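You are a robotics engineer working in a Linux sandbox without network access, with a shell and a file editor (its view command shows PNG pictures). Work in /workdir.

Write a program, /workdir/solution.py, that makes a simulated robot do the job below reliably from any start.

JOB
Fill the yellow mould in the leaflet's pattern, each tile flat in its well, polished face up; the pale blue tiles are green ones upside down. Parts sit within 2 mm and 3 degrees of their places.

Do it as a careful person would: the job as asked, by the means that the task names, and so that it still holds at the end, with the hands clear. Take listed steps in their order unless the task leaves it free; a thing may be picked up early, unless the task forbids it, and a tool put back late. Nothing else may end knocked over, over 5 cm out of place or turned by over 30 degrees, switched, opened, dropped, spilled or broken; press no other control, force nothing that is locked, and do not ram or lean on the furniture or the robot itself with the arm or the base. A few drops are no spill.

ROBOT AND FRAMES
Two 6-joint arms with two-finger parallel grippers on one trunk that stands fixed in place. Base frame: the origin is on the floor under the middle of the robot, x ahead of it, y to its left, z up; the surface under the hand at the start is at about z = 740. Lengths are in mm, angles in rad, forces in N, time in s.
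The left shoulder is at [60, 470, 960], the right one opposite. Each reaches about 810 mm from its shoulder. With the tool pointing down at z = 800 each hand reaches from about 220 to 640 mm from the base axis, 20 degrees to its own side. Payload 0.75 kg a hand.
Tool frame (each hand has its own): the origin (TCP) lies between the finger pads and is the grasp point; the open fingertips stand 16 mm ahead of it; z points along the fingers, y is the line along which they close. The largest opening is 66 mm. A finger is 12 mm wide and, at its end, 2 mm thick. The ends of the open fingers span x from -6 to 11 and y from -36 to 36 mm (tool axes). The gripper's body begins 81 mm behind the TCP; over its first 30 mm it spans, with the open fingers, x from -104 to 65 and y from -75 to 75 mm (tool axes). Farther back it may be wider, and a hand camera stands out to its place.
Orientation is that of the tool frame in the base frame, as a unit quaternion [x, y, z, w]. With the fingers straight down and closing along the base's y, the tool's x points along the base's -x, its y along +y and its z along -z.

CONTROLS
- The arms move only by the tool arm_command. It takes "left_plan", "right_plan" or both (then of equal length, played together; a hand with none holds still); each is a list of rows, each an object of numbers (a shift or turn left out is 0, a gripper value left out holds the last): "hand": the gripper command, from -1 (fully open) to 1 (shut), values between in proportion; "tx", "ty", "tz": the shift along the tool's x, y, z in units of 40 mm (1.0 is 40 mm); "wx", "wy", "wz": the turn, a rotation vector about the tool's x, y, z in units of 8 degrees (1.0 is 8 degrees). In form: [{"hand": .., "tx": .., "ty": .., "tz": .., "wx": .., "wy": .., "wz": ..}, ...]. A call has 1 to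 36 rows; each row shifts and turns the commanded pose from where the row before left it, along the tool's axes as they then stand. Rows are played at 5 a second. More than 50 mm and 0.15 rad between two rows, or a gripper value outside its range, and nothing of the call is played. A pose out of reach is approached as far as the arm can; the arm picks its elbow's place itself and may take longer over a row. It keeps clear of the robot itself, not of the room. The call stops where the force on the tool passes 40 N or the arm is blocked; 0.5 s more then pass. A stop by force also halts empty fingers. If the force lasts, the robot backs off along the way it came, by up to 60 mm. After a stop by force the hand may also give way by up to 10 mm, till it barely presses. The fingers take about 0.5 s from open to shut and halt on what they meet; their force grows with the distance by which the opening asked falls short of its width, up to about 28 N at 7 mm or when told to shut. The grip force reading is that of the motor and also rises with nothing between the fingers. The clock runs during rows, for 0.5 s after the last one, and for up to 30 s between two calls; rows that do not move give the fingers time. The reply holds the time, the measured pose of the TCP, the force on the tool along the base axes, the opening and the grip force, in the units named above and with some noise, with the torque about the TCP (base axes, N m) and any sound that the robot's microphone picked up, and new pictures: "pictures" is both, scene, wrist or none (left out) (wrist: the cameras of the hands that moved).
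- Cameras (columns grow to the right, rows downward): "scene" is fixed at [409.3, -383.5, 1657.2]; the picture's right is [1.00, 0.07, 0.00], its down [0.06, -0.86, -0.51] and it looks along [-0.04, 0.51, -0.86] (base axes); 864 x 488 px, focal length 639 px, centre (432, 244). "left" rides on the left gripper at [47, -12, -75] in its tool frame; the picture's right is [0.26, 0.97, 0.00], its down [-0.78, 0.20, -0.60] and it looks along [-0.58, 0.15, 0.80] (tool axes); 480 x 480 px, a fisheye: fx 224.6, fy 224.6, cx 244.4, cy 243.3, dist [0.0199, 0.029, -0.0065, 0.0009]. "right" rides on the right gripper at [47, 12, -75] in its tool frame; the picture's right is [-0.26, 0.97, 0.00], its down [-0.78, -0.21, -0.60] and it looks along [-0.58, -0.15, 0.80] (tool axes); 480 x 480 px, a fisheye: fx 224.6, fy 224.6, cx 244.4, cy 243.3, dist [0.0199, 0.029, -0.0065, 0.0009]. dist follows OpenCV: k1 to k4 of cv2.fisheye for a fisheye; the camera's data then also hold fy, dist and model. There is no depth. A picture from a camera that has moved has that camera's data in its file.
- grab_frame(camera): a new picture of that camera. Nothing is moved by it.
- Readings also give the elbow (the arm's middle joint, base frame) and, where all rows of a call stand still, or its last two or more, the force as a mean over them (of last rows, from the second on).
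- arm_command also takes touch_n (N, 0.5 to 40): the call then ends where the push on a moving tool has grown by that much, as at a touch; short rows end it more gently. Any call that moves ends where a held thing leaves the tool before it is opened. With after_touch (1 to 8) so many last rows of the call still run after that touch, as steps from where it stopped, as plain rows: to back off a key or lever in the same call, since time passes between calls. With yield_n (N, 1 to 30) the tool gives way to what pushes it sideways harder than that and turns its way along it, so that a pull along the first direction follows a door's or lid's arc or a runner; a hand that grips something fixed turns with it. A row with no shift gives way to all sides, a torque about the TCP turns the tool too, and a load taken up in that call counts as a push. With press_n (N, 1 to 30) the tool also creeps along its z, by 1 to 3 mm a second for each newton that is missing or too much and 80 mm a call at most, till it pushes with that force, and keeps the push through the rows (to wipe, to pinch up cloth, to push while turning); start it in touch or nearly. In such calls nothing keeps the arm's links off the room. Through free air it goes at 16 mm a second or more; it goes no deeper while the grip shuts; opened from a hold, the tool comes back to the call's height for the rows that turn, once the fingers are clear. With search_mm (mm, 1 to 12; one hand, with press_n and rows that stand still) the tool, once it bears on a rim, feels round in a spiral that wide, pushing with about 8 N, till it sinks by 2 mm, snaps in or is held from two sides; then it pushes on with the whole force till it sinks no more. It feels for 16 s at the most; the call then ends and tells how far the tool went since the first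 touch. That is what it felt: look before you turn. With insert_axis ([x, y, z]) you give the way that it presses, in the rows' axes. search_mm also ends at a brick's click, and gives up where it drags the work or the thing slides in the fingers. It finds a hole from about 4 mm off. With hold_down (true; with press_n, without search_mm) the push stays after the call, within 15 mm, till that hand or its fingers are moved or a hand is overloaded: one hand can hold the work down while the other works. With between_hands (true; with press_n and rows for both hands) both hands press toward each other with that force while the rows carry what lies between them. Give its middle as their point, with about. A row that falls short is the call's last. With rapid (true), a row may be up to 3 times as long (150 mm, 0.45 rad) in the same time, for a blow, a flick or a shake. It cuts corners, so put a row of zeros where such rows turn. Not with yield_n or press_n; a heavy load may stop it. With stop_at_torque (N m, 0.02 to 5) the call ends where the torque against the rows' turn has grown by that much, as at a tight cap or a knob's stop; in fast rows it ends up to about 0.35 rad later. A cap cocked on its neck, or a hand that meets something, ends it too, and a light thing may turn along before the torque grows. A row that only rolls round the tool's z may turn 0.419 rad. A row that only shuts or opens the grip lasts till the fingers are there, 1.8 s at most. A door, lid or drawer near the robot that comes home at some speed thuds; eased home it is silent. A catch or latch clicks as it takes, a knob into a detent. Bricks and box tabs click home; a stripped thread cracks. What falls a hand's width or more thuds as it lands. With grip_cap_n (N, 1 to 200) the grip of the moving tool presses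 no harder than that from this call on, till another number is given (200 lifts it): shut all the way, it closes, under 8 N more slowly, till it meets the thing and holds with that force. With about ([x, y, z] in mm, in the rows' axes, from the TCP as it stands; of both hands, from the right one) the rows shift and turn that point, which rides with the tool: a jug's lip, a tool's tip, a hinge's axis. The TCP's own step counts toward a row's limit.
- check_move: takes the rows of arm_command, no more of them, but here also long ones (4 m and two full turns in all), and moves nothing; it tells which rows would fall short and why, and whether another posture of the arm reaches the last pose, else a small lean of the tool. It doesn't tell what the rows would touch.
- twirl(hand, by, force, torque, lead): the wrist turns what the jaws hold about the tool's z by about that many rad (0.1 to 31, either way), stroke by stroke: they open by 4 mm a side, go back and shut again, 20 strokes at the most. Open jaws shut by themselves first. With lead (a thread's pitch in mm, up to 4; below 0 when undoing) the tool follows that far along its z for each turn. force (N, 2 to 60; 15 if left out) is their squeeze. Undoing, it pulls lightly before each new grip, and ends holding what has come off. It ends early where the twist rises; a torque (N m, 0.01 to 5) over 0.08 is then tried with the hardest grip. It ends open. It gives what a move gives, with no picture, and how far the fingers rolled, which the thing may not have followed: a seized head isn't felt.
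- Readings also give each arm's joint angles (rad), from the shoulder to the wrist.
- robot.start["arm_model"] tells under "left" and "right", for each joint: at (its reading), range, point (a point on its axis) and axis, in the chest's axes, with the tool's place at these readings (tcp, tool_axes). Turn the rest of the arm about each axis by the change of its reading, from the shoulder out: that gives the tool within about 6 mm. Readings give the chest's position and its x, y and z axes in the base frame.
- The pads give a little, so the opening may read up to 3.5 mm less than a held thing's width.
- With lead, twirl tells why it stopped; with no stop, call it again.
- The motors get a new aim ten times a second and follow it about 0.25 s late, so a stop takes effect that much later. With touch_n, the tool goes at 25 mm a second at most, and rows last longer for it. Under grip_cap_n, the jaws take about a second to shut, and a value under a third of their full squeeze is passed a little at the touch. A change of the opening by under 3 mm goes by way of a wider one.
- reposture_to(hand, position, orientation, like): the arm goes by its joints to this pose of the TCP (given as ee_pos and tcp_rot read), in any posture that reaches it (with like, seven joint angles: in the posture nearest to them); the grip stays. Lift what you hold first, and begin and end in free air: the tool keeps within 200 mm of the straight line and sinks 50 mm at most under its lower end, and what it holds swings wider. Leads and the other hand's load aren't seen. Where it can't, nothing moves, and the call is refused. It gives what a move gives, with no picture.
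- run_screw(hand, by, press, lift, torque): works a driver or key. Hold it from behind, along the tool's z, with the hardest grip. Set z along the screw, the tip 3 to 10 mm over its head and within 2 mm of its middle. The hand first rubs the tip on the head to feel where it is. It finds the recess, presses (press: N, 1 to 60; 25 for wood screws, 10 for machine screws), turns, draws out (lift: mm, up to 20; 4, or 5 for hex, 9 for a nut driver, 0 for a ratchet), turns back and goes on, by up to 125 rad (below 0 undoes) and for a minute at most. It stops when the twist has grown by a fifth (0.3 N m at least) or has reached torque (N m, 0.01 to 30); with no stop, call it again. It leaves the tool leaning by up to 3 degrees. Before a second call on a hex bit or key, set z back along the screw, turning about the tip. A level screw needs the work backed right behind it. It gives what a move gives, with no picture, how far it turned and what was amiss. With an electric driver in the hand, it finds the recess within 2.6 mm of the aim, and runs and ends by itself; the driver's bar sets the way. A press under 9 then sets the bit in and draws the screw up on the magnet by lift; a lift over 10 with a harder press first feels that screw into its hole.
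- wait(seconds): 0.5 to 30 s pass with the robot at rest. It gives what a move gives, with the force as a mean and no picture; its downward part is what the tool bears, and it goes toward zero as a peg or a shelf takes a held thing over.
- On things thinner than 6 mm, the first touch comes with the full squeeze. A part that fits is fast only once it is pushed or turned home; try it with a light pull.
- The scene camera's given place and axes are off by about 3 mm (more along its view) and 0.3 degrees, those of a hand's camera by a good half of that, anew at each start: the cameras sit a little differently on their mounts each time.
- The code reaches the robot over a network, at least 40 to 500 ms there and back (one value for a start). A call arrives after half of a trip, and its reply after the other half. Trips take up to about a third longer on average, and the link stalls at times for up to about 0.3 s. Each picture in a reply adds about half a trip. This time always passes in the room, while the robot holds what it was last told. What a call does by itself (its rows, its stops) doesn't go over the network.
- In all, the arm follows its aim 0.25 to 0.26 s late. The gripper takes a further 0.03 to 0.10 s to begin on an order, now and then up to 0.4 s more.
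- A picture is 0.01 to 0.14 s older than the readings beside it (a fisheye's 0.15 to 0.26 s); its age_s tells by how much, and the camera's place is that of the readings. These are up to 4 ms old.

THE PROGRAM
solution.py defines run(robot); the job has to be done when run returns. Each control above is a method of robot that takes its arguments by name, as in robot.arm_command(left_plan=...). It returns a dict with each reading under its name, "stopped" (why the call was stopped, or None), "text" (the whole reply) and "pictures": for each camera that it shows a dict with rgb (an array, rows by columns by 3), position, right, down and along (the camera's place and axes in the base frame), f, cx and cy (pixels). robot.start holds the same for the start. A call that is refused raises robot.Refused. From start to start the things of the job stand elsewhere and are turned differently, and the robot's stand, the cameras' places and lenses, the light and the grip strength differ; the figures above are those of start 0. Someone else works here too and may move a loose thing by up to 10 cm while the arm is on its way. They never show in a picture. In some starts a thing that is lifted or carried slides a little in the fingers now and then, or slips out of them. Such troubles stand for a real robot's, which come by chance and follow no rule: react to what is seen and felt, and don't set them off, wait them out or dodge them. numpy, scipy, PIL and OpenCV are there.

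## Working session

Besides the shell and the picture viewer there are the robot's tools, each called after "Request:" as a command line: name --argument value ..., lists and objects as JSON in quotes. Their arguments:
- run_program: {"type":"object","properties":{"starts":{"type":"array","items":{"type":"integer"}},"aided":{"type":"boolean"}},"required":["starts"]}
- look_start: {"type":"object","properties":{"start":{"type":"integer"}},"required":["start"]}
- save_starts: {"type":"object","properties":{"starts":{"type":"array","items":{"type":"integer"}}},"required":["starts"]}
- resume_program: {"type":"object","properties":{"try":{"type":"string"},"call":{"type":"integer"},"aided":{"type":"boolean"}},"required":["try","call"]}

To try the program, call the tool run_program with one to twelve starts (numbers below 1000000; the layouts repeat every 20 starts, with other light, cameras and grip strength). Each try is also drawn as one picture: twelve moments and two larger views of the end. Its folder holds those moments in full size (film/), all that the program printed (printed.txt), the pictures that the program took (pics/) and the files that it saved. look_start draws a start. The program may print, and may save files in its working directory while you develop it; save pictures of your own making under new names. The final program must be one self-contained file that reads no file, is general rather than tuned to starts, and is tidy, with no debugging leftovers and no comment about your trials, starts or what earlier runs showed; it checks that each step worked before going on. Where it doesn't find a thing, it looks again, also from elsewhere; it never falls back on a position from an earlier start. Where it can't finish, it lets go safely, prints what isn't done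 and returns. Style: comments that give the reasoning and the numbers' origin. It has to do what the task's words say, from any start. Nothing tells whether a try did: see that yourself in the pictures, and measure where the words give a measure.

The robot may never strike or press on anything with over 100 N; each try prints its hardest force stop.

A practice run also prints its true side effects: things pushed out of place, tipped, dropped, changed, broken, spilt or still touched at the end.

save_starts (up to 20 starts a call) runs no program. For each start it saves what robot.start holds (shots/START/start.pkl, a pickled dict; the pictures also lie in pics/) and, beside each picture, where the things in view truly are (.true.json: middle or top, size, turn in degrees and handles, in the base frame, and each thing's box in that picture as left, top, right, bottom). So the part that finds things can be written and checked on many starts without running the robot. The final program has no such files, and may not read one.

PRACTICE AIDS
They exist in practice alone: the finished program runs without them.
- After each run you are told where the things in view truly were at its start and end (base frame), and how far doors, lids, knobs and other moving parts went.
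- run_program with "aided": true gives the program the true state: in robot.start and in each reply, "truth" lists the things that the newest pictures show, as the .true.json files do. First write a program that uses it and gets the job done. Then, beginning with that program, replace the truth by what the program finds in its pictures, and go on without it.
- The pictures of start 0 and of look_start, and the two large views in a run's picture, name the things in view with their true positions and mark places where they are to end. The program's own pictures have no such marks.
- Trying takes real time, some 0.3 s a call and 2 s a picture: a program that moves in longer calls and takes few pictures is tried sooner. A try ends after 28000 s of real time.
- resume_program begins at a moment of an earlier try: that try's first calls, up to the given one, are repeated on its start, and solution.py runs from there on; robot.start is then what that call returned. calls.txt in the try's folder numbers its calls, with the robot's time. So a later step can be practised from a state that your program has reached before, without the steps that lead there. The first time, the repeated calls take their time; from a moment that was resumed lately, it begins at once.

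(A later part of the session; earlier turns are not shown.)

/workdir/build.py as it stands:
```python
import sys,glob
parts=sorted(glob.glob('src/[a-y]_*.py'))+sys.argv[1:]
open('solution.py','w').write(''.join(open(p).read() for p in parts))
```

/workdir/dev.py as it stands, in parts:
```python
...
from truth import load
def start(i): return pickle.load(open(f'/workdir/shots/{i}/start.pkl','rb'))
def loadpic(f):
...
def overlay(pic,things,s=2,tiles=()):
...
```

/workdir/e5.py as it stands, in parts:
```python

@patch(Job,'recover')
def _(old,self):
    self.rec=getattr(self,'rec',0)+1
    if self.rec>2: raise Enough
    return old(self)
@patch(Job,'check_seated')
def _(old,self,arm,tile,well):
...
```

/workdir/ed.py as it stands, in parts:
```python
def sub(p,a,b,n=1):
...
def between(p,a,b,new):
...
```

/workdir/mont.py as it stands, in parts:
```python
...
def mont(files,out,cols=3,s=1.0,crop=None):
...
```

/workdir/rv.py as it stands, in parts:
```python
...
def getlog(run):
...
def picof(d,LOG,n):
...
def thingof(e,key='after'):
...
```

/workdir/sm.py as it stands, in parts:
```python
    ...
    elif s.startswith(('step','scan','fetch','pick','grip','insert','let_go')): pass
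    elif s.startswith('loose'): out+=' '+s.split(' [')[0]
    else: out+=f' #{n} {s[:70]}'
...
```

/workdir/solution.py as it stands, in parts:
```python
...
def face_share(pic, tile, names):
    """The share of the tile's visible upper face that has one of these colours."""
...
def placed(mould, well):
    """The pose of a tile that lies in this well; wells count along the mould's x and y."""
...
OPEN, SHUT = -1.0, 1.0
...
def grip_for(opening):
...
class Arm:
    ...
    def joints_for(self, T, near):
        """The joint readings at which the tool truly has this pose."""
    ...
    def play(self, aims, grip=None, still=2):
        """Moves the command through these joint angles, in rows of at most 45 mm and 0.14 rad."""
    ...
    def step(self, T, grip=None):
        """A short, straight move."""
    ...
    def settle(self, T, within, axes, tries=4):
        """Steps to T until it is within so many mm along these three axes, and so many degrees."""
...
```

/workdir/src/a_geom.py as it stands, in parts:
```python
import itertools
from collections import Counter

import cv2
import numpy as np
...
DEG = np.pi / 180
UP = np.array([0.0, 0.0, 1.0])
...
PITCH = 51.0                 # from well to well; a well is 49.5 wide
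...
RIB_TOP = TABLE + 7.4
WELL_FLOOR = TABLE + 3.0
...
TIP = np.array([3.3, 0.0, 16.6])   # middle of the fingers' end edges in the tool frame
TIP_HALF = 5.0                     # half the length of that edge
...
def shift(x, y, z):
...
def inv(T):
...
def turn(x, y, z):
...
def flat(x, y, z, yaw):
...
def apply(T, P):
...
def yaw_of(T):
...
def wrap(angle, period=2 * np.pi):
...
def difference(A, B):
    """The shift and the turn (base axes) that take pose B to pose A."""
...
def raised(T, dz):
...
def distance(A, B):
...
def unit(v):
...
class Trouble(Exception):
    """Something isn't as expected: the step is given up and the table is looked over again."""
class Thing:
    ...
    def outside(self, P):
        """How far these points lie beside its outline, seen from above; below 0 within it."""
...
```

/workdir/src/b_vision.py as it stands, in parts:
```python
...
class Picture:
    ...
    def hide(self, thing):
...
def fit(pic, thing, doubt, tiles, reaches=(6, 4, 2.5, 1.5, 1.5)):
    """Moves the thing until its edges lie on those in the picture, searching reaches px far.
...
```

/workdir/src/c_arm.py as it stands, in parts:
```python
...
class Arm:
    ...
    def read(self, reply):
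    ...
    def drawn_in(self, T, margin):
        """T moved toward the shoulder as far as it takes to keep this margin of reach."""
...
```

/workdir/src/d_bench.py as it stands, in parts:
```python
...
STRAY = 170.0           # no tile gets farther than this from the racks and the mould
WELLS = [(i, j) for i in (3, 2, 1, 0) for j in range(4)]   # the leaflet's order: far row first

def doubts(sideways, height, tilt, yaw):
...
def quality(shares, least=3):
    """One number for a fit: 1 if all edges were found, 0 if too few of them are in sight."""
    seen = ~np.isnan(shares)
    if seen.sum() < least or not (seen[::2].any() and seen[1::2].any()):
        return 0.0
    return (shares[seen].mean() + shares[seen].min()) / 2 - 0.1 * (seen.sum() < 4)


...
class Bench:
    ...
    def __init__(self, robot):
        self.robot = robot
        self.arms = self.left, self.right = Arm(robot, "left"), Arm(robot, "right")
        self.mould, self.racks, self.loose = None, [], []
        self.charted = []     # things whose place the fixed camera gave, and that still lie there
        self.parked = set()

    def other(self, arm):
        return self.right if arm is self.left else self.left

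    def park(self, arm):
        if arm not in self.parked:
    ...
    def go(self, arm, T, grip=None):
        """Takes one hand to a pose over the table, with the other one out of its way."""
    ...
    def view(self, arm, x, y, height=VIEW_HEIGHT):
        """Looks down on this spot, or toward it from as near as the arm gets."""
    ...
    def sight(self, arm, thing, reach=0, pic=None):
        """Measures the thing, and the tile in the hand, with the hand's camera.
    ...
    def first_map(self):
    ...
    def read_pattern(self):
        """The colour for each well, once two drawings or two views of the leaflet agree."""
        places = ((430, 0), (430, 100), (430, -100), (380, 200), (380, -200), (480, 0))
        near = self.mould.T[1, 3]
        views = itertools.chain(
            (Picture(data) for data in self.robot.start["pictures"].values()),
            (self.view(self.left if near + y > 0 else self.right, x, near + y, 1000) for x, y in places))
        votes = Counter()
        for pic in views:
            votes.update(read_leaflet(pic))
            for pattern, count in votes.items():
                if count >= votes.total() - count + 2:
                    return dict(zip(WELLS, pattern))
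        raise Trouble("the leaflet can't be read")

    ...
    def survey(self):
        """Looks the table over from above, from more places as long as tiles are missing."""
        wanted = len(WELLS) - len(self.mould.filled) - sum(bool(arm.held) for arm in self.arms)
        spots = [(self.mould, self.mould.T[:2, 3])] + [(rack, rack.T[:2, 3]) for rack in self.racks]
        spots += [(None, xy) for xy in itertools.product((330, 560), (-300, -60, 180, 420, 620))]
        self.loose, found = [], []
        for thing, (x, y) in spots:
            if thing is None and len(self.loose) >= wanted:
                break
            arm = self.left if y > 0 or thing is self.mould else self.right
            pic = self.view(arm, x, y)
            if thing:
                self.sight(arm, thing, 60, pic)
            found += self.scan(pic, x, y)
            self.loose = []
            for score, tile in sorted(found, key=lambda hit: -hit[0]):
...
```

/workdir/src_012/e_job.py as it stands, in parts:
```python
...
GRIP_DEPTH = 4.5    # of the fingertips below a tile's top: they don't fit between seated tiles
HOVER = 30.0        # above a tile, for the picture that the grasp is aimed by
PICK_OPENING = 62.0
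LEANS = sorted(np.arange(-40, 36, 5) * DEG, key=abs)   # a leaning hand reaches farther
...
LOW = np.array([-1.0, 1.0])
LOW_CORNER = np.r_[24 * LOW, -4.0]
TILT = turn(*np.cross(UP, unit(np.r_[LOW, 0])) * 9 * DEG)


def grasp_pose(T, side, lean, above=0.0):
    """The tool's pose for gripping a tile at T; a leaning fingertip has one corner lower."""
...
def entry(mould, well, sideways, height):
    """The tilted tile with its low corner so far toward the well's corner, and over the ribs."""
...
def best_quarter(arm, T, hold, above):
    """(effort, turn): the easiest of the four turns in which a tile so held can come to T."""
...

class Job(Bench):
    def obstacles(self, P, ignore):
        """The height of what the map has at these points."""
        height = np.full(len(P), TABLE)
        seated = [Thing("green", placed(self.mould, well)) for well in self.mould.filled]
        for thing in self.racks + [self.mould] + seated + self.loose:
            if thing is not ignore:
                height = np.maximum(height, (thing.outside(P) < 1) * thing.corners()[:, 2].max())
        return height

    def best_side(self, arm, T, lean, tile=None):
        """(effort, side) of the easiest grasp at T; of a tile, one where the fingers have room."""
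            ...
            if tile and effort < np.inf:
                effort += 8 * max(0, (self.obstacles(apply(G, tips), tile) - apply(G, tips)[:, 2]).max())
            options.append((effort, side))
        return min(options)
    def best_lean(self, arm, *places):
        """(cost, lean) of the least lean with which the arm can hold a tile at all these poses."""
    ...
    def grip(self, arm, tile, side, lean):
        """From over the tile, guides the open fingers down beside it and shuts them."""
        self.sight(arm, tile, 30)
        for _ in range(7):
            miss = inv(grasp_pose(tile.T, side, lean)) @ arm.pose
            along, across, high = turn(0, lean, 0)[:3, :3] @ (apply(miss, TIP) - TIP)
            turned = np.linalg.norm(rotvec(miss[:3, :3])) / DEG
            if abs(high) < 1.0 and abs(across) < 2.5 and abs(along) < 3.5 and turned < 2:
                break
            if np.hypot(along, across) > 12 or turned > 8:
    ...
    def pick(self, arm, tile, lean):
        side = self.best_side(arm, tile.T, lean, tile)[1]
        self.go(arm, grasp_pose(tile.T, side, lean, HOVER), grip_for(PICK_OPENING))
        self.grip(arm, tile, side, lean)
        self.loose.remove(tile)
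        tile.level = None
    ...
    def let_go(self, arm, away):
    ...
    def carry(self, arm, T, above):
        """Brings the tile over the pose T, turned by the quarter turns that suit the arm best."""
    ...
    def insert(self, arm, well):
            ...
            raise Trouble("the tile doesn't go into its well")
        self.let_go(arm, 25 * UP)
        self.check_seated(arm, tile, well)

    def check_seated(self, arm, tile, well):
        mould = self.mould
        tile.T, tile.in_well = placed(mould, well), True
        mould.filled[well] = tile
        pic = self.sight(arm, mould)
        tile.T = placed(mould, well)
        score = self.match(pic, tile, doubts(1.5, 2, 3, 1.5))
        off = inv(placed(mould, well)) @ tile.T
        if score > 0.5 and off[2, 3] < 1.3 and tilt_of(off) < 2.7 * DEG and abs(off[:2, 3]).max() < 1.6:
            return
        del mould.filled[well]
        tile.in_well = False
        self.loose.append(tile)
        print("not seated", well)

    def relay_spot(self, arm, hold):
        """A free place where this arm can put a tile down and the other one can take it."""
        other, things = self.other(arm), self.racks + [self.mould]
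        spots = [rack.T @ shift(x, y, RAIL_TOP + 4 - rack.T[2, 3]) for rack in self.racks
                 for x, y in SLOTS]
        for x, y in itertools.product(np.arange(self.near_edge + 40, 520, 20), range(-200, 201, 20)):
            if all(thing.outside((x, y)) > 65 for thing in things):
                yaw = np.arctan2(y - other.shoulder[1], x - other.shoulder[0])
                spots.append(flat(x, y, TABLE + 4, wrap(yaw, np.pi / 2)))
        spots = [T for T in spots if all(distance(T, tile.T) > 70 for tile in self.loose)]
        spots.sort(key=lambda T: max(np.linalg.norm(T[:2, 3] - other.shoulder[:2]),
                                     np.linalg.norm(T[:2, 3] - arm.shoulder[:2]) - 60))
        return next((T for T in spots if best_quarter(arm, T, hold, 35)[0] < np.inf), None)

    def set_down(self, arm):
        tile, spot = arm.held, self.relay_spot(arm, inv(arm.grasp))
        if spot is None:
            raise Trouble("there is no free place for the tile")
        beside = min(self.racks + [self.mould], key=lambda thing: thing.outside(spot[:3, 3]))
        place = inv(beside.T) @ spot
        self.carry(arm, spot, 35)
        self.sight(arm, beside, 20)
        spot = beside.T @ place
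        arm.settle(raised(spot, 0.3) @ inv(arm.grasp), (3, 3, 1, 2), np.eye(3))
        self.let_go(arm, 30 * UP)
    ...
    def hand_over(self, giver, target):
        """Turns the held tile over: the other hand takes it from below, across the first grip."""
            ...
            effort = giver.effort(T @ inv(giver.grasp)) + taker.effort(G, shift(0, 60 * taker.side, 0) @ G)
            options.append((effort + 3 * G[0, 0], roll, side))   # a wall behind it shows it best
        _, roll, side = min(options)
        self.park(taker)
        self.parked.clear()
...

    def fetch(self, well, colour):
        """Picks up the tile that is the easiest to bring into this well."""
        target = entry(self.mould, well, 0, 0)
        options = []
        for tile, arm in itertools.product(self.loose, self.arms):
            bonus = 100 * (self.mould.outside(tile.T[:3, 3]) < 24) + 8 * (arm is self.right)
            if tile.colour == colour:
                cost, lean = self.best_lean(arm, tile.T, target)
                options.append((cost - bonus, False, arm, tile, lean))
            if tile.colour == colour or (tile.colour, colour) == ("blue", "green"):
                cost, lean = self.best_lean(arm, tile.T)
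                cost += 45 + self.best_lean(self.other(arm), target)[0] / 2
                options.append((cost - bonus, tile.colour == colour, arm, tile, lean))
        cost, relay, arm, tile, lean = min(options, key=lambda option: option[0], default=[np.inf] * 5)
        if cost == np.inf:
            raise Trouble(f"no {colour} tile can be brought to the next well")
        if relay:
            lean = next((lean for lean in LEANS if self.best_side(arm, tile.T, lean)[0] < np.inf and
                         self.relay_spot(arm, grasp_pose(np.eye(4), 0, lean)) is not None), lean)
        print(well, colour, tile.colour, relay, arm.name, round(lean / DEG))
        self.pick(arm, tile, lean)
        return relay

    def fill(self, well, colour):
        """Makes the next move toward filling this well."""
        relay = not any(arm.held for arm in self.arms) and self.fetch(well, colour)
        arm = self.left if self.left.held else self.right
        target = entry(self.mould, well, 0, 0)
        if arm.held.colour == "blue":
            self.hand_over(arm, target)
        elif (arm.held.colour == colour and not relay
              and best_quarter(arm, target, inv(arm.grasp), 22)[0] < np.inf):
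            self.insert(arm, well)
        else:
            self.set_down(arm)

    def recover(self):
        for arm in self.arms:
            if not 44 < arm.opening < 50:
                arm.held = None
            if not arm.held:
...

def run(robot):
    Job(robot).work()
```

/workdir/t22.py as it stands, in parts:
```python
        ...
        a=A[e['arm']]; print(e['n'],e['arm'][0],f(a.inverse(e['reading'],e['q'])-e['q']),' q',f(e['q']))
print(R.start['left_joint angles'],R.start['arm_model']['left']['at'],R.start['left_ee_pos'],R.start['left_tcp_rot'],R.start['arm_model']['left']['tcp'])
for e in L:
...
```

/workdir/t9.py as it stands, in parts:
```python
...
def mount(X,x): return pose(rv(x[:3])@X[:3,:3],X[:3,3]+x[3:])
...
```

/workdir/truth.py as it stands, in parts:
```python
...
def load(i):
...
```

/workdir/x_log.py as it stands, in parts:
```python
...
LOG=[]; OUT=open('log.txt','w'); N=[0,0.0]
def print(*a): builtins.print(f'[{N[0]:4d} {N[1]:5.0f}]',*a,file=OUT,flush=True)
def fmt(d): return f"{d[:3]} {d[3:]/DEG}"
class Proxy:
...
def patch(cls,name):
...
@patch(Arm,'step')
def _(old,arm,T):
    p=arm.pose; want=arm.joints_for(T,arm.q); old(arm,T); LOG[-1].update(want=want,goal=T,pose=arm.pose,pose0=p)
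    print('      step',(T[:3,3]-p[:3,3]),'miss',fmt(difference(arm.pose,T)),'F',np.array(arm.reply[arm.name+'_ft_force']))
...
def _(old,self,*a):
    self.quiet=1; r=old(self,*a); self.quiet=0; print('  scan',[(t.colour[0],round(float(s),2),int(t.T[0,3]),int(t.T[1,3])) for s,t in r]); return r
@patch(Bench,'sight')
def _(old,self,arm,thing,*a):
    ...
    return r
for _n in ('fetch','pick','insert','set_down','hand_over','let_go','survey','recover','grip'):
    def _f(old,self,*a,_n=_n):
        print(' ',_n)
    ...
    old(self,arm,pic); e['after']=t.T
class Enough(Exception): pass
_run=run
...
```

```bash
cd /workdir && cat > t30.py <<'E'
exec(open('/workdir/rv.py').read())
d,L=getlog('012_start7'); ims=[]
for n in (236,240):
    p=picof(d,L,n); es=[e for e in L if e['k']=='match' and e['n']==n]; e=es[-1]; p.T=e['cam']; p.hide(thingof(es[-2]))
    for D in (e['doubt'],doubts(6,6,3,4)):
        t=thingof(e,'before'); s=fit(p,t,D,[],(10,7,4,2.5,1.5,1.5)); print(s,difference(t.T,e['before'])[:3],difference(t.T,e['before'])[3:]/DEG)
    ims.append(overlay(p,[t],2)[0:760])
mont(ims,'v/a.png',2,1)
E
python3 t30.py
```

```text
[1.   0.44 1.   0.98 1.   0.96] [ 0.53 -3.65  0.13] [-0.27 -0.66 -0.15]
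[1.   0.44 1.   0.98 1.   0.96] [ 0.52 -3.65  0.13] [-0.26 -0.68 -0.16]
[1.   0.62 1.   1.   1.   1.  ] [ 0.25 -0.19  0.06] [ 0.02 -0.08 -0.06]
[0.93 0.62 1.   1.   1.   1.  ] [ 0.24 -0.19  0.06] [ 0.02 -0.09 -0.07]
```

View /workdir/v/a.png

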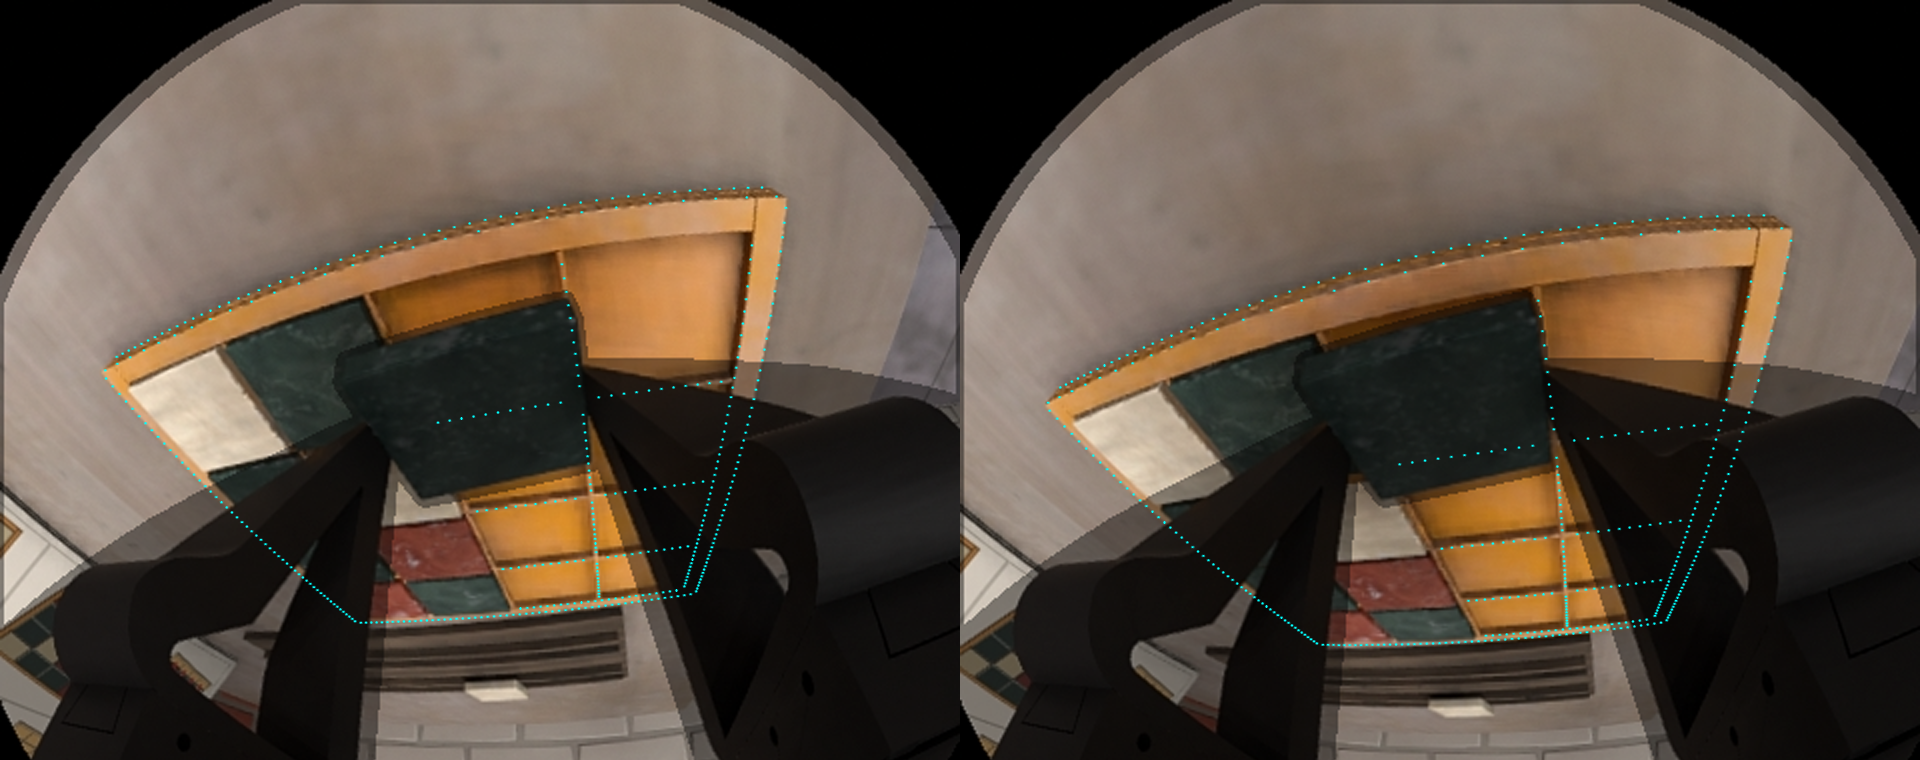

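```bash
cd /workdir && python3 - <<'E'
exec(open('/workdir/ed.py').read())
sub('d_bench.py',"""    return (shares[seen].mean() + shares[seen].min()) / 2 - 0.1 * (seen.sum() < 4)
""","""    found = np.sort(shares[seen])[int(seen.sum() > 4):]   # of many edges, one may be unclear
    return (found.mean() + found.min()) / 2 - 0.1 * (len(found) < 4)
""")
sub('d_bench.py',"""WELLS = [(i, j) for i in (3, 2, 1, 0) for j in range(4)]   # the leaflet's order: far row first""",
"""WELLS = [(i, j) for i in (3, 2, 1, 0) for j in range(4)]   # the leaflet's order: far row first""")
sub('d_bench.py',"return dict(zip(WELLS, pattern))","return {(3 - k // 4, 3 - k % 4): colour for k, colour in enumerate(pattern)}")
sub('d_bench.py',"""        self.parked = set()

""","""        self.parked = set()

    def empty_wells(self):
        return [well for well in WELLS if well not in self.mould.filled]

""")
sub('d_bench.py',"wanted = len(WELLS) - len(self.mould.filled) - sum(","wanted = len(self.empty_wells()) - sum(")

sub('e_job.py',"""class Job(Bench):
""","""class Job(Bench):
    def __init__(self, robot):
        super().__init__(robot)
        self.pattern, self.near_edge = {}, 0.0
        self.failures = []    # grasps that came to nothing since a well was last filled

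    def failed_near(self, G, angle=np.pi):
        return sum(distance(G, F) < 20 and abs(wrap(yaw_of(G) - yaw_of(F), np.pi)) < angle
                   for F in self.failures)

""")
sub('e_job.py',"""                effort += 8 * max(0, (self.obstacles(apply(G, tips), tile) - apply(G, tips)[:, 2]).max())
""","""                P = apply(G, tips)
                effort += 8 * max(0, (self.obstacles(P, tile) - P[:, 2]).max())
                effort += 10 * self.failed_near(G, 45 * DEG)
""")
sub('e_job.py',"""        for _ in range(7):
            miss = inv(grasp_pose""","""        for attempt in range(6):
            miss = inv(grasp_pose""")
sub('e_job.py',"""            if abs(high) < 1.0 and abs(across) < 2.5 and abs(along) < 3.5 and turned < 2:
""","""            slack = max(1, attempt / 2)    # a finger may have come to rest on something
            if abs(high) < slack and abs(across) < 2.5 and abs(along) < 3.5 and turned < 2 * slack:
""")
sub('e_job.py',"""        self.go(arm, grasp_pose(tile.T, side, lean, HOVER), grip_for(PICK_OPENING))
        self.grip(arm, tile, side, lean)
""","""        self.failures.append(grasp_pose(tile.T, side, lean))   # unless it ends in the well
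        self.go(arm, grasp_pose(tile.T, side, lean, HOVER), grip_for(PICK_OPENING))
        self.grip(arm, tile, side, lean)
""")
between('e_job.py',"""        self.let_go(arm, 25 * UP)
        self.check_seated""","    def relay_spot",'''        self.let_go(arm, 25 * UP)
        self.seat(arm, tile, well)

    def misfit(self, arm, tile, well):
        """By how many mm the tile's corners appear off their places in the well, along x and y.

        An edge that rests on a rib stands out and is raised. Seen from across the tile, both make
        it appear farther out; so the camera looks from the side of the low corner, which is in.
        """
        mould, T = self.mould, arm.pose
        side = np.sign(mould.T[:3, :2] @ LOW @ T[:3, 1])
        ray, eye = T[:3, :3] @ (-0.05, -0.3 * side, 1), apply(T, arm.mount[:3, 3])
        spot = apply(placed(mould, well), 4 * UP)
        arm.step(arm.drawn_in(shift(*spot - eye + ray * (eye - spot)[2] / ray[2]) @ T, -5))
        mould.filled[well], tile.in_well = tile, True
        try:
            pic = self.sight(arm, mould, 10)
        finally:
            del mould.filled[well]
        off = np.full(2, np.inf)
        for reaches in ((4, 2.5, 1.5, 1.5), (14, 9, 5, 3, 2, 1.5)):
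            tile.T = placed(mould, well)
            if quality(fit(pic, tile, doubts(3, 0, 0, 3), [], reaches), 2) > 0.45:
                corners = np.array([(x, y, 0) for x in (-24, 24) for y in (-24, 24)])
                off = abs(apply(inv(placed(mould, well)) @ tile.T, corners) - corners).max(0)[:2]
                break
        tile.T = placed(mould, well)
        return off if face_share(pic, tile, ["mould"]) < 0.15 else None

    def straddle(self, well, axis, height):
        """Lowers open fingers to this height on both sides of a well. Returns the arm that did."""
        def goal(side, lean, above=0.0):
            lowest = WELL_FLOOR + 8 - GRIP_DEPTH - (TIP_HALF - 2.5) * abs(np.sin(lean))
            return grasp_pose(placed(self.mould, well), side, lean, height - lowest + above)

        cost, arm, side, lean = min(
            ((arm.effort(goal(side, lean), goal(side, lean, 25)) + 8 * abs(lean) + (arm is self.right),
              arm, side, lean) for arm in self.arms for side in (1 - axis, 3 - axis) for lean in LEANS),
            key=lambda option: option[0])
        if cost == np.inf:
            raise Trouble("the well is out of reach")
        self.go(arm, goal(side, lean, 25), OPEN)
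        self.sight(arm, self.mould, 30)
        for above in (8, 0, 0, 0, 0):
            arm.settle(goal(side, lean, above), (1, 1, 0.6, 0.7), np.eye(3))
            self.sight(arm, self.mould)
            miss = difference(arm.pose, goal(side, lean))
            if np.all(abs(miss) < doubts(1.3, 0.7, 0.8, 0.8)):
                break
        if np.any(abs(miss) > doubts(3, 2, 2, 2)):
            raise Trouble("the fingers don't get to the well")
        return arm

    def seat(self, arm, tile, well):
        """Checks that the tile lies in its well, and nudges it in if it doesn't.

        The fingers close just above the seated tiles: they push what stands out toward the
        well's middle, and pass over it once it has dropped.
        """
        off = self.misfit(arm, tile, well)
        first = 0 if off is None else int(np.argmax(off))
        for nudge in range(first, first + 4):
            if off is None or off.max() < SEATED:
                break
            arm = self.straddle(well, nudge % 2, WELL_FLOOR + 8 + 1.2)
            arm.play([arm.aim], grip_for(45))
            self.let_go(arm, 25 * UP)
            off = self.misfit(arm, tile, well)
        if off is None or 2 * SEATED < off.max() < np.inf:
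            raise Trouble("the tile doesn't lie in its well")
        self.mould.filled[well], self.failures = tile, []

    def draw_near(self):
        """Slides the mould toward the robot if its empty wells are too far for a steady hand."""
        mould = self.mould
        wells = np.array([placed(mould, well)[:2, 3] for well in self.empty_wells()])
        corners = mould.corners()[[0, 2, 6, 4], :2]
        rim = np.vstack([np.linspace(a, b, 12) for a, b in zip(corners, np.roll(corners, 1, 0))])

        def farthest(way):      # the tile's tilt suits the left arm
            return np.min([np.linalg.norm(wells + way - arm.shoulder[:2], axis=1)
                           + 35 * (arm is self.right) for arm in self.arms], axis=0).max()

        def room(way):
            P = np.vstack([rim + share * way for share in (0.3, 0.6, 1)])
            return min([thing.outside(P).min() for thing in self.racks + self.loose]
                       + [P[:, 0].min() - self.near_edge + 35])

        stay = np.zeros(2)
        if farthest(stay) < EASY_REACH + 45 or any((0, j) in mould.filled for j in range(4)):
            return
        ways = [np.array(way) for way in itertools.product(range(-150, 1, 10), range(-80, 121, 10))]
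        way = min([stay] + [way for way in ways if room(way) > 18],
                  key=lambda way: max(farthest(way), EASY_REACH) + 0.1 * np.linalg.norm(way))
        if farthest(way) > farthest(stay) - 20:
            return
        arm = self.straddle((0, 2), 1, WELL_FLOOR + 1.3)
        arm.play([arm.aim], grip_for(PITCH - 2.5))      # a light grip on the ribs beside that well
        start, steps = arm.pose, int(np.linalg.norm(way) / 25) + 1
        for share in np.linspace(0, 1, steps + 1)[1:]:
            arm.step(shift(*share * way, 0) @ start)
        mould.T = shift(*way, 0) @ mould.T
        self.let_go(arm, 25 * UP)
        self.sight(arm, mould, 60, self.view(arm, *mould.T[:2, 3]))

''')
sub('e_job.py',"""TILT = turn(*np.cross(UP, unit(np.r_[LOW, 0])) * 9 * DEG)
""","""TILT = turn(*np.cross(UP, unit(np.r_[LOW, 0])) * 9 * DEG)
SEATED = 1.6          # a well's play, and as much again for what a picture can be off
EASY_REACH = 600.0    # from the shoulder, for a hand that needn't lean
""")
sub('e_job.py',"""        self.carry(arm, spot, 35)
        self.sight(arm, beside, 20)
        spot = beside.T @ place
""","""        self.carry(arm, spot, 110)
        with suppress(Trouble):     # a tile that can't be measured has to be put down all the same
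            self.sight(arm, beside, 20)
        spot = beside.T @ place
        arm.step(raised(spot, 15) @ inv(arm.grasp))
""")
sub('e_job.py',"best_quarter(arm, T, hold, 35)[0] < np.inf), None)","best_quarter(arm, T, hold, 110)[0] < np.inf), None)")
sub('a_geom.py',"from collections import Counter\n","from collections import Counter\nfrom contextlib import suppress\n")
sub('e_job.py',"""            options.append((effort + 3 * G[0, 0], roll, side))   # a wall behind it shows it best
        _, roll, side = min(options)
""","""            effort += 3 * G[0, 0]      # a camera that looks toward the wall sees the tile best
            options.append((effort + 2 * self.handovers[roll, side], roll, side))
        effort, roll, side = min(options)
        if effort == np.inf:
            raise Trouble("the tile can't be handed over")
        self.handovers[roll, side] += 1
""")
sub('e_job.py',"""        self.failures = []    # grasps that came to nothing since a well was last filled
""","""        # What has been tried for the present well, so that the next try goes another way.
        self.failures, self.handovers = [], Counter()
""")
sub('e_job.py',"self.mould.filled[well], self.failures = tile, []","self.mould.filled[well] = tile\n        self.failures, self.handovers = [], Counter()")
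between('e_job.py',"    def fetch(self, well, colour):","def run(robot):",'''    def fetch(self, well, colour):
        """Picks up the tile that is the easiest to bring here. Tells if the other arm is needed."""
        target = entry(self.mould, well, 0, 0)
        options = []
        for tile, arm in itertools.product(self.loose, self.arms):
            # A tile that has dropped is in the way, and may lie on another one.
            extra = 25 * self.failed_near(tile.T) + 8 * (arm is self.right) - 100 * (tile.level is None)
            if tile.colour == colour:
                cost, lean = self.best_lean(arm, tile.T, target)
                options.append((cost + extra, False, arm, tile, lean))
            if tile.colour in (colour, "blue") and (colour == "green" or tile.colour == colour):
                cost, lean = self.best_lean(arm, tile.T)
                cost += 45 + self.best_lean(self.other(arm), target)[0] / 2
                options.append((cost + extra, tile.colour == colour, arm, tile, lean))
        cost, relay, arm, tile, lean = min(options, key=lambda option: option[0], default=[np.inf] * 5)
        if cost == np.inf:
            raise Trouble(f"no {colour} tile can be brought to the next well")
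        if relay:
            lean = next((lean for lean in LEANS if self.best_side(arm, tile.T, lean)[0] < np.inf and
                         self.relay_spot(arm, grasp_pose(np.eye(4), 0, lean)) is not None), lean)
        print(well, colour, tile.colour, relay, arm.name, round(lean / DEG))
        self.pick(arm, tile, lean)
        return relay

    def fill(self, well):
        """Makes the next move toward filling this well."""
        colour, relay = self.pattern[well], False
        if not any(arm.held for arm in self.arms):
            home = placed(self.mould, well)
            for tile in self.loose:
                if (tile.colour == colour and distance(tile.T, home) < 7 and not self.failed_near(home)
                        and abs(wrap(yaw_of(tile.T) - yaw_of(home), np.pi / 2)) < 8 * DEG):
                    self.failures.append(home)
                    self.loose.remove(tile)
                    return self.seat(self.straddle(well, 0, RIB_TOP + 30), tile, well)
            self.draw_near()
            relay = self.fetch(well, colour)
        arm = self.left if self.left.held else self.right
        target = entry(self.mould, well, 0, 0)
        depth = 4 - apply(inv(arm.grasp), TIP)[2]      # deeper fingertips would land on the ribs
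        if arm.held.colour == "blue":
            self.hand_over(arm, target)
        elif (arm.held.colour == colour and not relay and depth < 6.7
              and best_quarter(arm, target, inv(arm.grasp), 22)[0] < np.inf):
            self.insert(arm, well)
        else:
            self.set_down(arm)

    def back_off(self):
        for arm in self.arms:
            if not 44 < arm.opening < 50:
                arm.held = None
            if not arm.held:
                arm.play([arm.aim], OPEN)
            if arm not in self.parked:
                arm.step(arm.pose @ shift(0, 0, -30))

    def recover(self, keep):
        """Looks at things afresh. A tile stays in the hand if it may, and if it can be measured."""
        self.back_off()
        for arm in self.arms:
            if arm.held:
                with suppress(Trouble):
                    self.sight(arm, self.mould, 60, self.view(arm, *self.mould.T[:2, 3]))
                    if keep:
                        return
                self.set_down(arm)
        self.survey()

    def check_all(self):
        """A last look at the whole mould: a well that shows another colour counts as empty."""
        pic = self.sight(self.left, self.mould, 60, self.view(self.left, *self.mould.T[:2, 3]))
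        for well, tile in list(self.mould.filled.items()):
            tile.T = placed(self.mould, well)
            wrong = [name for name in ("mould", "red", "green") if name != tile.colour]
            if face_share(pic, tile, wrong) > 0.5:
                del self.mould.filled[well]
                raise Trouble("a well doesn't show its tile")

    def work(self):
        self.first_map()
        self.near_edge = min(thing.corners()[:, 0].min() for thing in self.racks + [self.mould])
        self.pattern = self.read_pattern()
        moves, setbacks, unsure = Counter(), Counter(), True
        while True:
            well = next(iter(self.empty_wells()), None)
            moves[well] += 1
            try:
                if unsure:
                    self.recover(keep=setbacks[well] % 2 == 1)
                    unsure = False
                if well is None:
                    return self.check_all()
                if moves[well] > 2 * MAX_SETBACKS:
                    raise Trouble("the tile doesn't get to its well")
                self.fill(well)
            except (Trouble, self.robot.Refused) as trouble:
                print("trouble:", trouble)
                setbacks[well] += 1
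                unsure = True
                if setbacks[well] > MAX_SETBACKS:
                    raise

    def withdraw(self):
        """Leaves the hands empty and clear of the work."""
        with suppress(Trouble, self.robot.Refused):
            self.back_off()
        for arm in sorted(self.arms, key=lambda arm: not arm.held):
            with suppress(Trouble, self.robot.Refused):
                if arm.held:
                    self.set_down(arm)
            with suppress(Trouble, self.robot.Refused):
                self.park(arm)


''')
s=open('/workdir/src/e_job.py').read()
s=s[:s.index("def run(robot):")]+'''def run(robot):
    job = Job(robot)
    try:
        job.work()
    except (Trouble, robot.Refused) as trouble:
        empty = job.empty_wells() if job.mould else WELLS
        places = ", ".join(f"{4 - i}/{4 - j}" for i, j in empty)
        print(f"Not done: {trouble}. Wells still to fill (row/column from the far left): {places}")
    job.withdraw()
'''
s=s.replace('''EASY_REACH = 600.0    # from the shoulder, for a hand that needn't lean
''','''EASY_REACH = 600.0    # from the shoulder, for a hand that needn't lean
MAX_SETBACKS = 8      # for one well
''')
open('/workdir/src/e_job.py','w').write(s)
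E
cat > e7.py <<'E'


# test: tiles released off their wells on purpose
OFFS=[(2.2,0,0),(0,-2.2,0),(-2.2,0,0),(0,2.2,0),(1,-1,4),(0,0,0),(4,-4,0),(1.6,-1.6,0)]
@patch(Job,'let_go')
def _(old,self,arm,away):
    if getattr(self,'cur',None) and arm.held and getattr(self,'ins',0):
        self.ins=0
        k=len(self.mould.filled); x,y,w=OFFS[k]
        if x or y or w:
            arm.step(raised(arm.pose,7))
            G=placed(self.mould,self.cur)@flat(x,y,6.0,w*DEG)@inv(arm.grasp)
            for _ in range(2):
                arm.settle(G,(0.5,0.5,1,0.6),np.eye(3),5); self.sight(arm,self.mould)
            T=inv(placed(self.mould,self.cur))@arm.held.T
            print('TEST release at',T[:3,3],yaw_of(T)/DEG)
    return old(self,arm,away)
@patch(Job,'insert')
def _(old,self,arm,well):
    if len(self.mould.filled)>=len(OFFS): raise Enough
    self.ins=1
    return old(self,arm,well)
E
python3 - <<'E'
s=open('/workdir/x_log.py').read()
s=s.replace("def _(old,arm,T):\n    p=arm.pose; want=arm.joints_for(T,arm.q); old(arm,T);","def _(old,arm,T,*a):\n    p=arm.pose; want=arm.joints_for(T,arm.q); old(arm,T,*a);")
s=s.replace("'recover','grip'):\n    def _f(old,self,*a,_n=_n):","'recover','grip','straddle','check_all','withdraw'):\n    def _f(old,self,*a,_n=_n,**k):").replace("r=old(self,*a)\n        if _n=='survey'","r=old(self,*a,**k)\n        if _n=='survey'")
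s=s.replace("class Enough(Exception): pass","""@patch(Job,'misfit')
def _(old,self,arm,tile,well):
    r=old(self,arm,tile,well); print('  misfit',r); LOG.append(dict(k='misfit',n=N[0],well=well,off=r,colour=tile.colour,T=tile.T,mould=self.mould.T)); return r
@patch(Job,'draw_near')
def _(old,self):
    T=self.mould.T; old(self)
    if distance(T,self.mould.T)>1: print('  drawn',fmt(difference(self.mould.T,T)))
class Enough(Exception): pass""")
open('/workdir/x_log.py','w').write(s)
s=open('/workdir/sm.py').read()
s=s.replace("    elif s.startswith('loose')","    elif s.startswith('misfit'): out+=' M'+s[7:].replace(' ',',')\n    elif s.startswith('loose')")
open('/workdir/sm.py','w').write(s)
E
python3 build.py x_log.py e7.py && python3 -c "
import ast;ast.parse(open('/workdir/solution.py').read())" && python3 -m pyflakes solution.py 2>/dev/null | grep -v redefin | head
```

```text
(no output)
```

```bash
cd /workdir && python3 - <<'E'
import pickle
xs=[round(pickle.load(open(f'/workdir/shots/{i}/start.pkl','rb'))['left_ee_pos'][0]) for i in range(20)]; print(xs)
ys=[round(pickle.load(open(f'/workdir/shots/{i}/start.pkl','rb'))['left_ee_pos'][1]) for i in range(20)]
s=open('e7.py').read()
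s=s.replace("    if len(self.mould.filled)>=len(OFFS): raise Enough\n    self.ins=1\n",f"    p=self.robot.start['left_ee_pos']\n    if any(abs(p[0]-x)<1.5 and abs(p[1]-y)<1.5 for x,y in {[(xs[i],ys[i]) for i in (0,7)]}):\n        if len(self.mould.filled)>=len(OFFS): raise Enough\n        self.ins=1\n")
s+='''@patch(Job,'recover')
def _(old,self,**k):
    self.rec=getattr(self,'rec',0)+1
    if self.rec>9: raise Enough
    return old(self,**k)
'''
open('e7.py','w').write(s)
E
python3 build.py x_log.py e7.py; nproc
```

```text
[327, 282, 285, 338, 342, 349, 286, 350, 345, 285, 345, 404, 275, 333, 270, 288, 333, 351, 344, 332]
2
```

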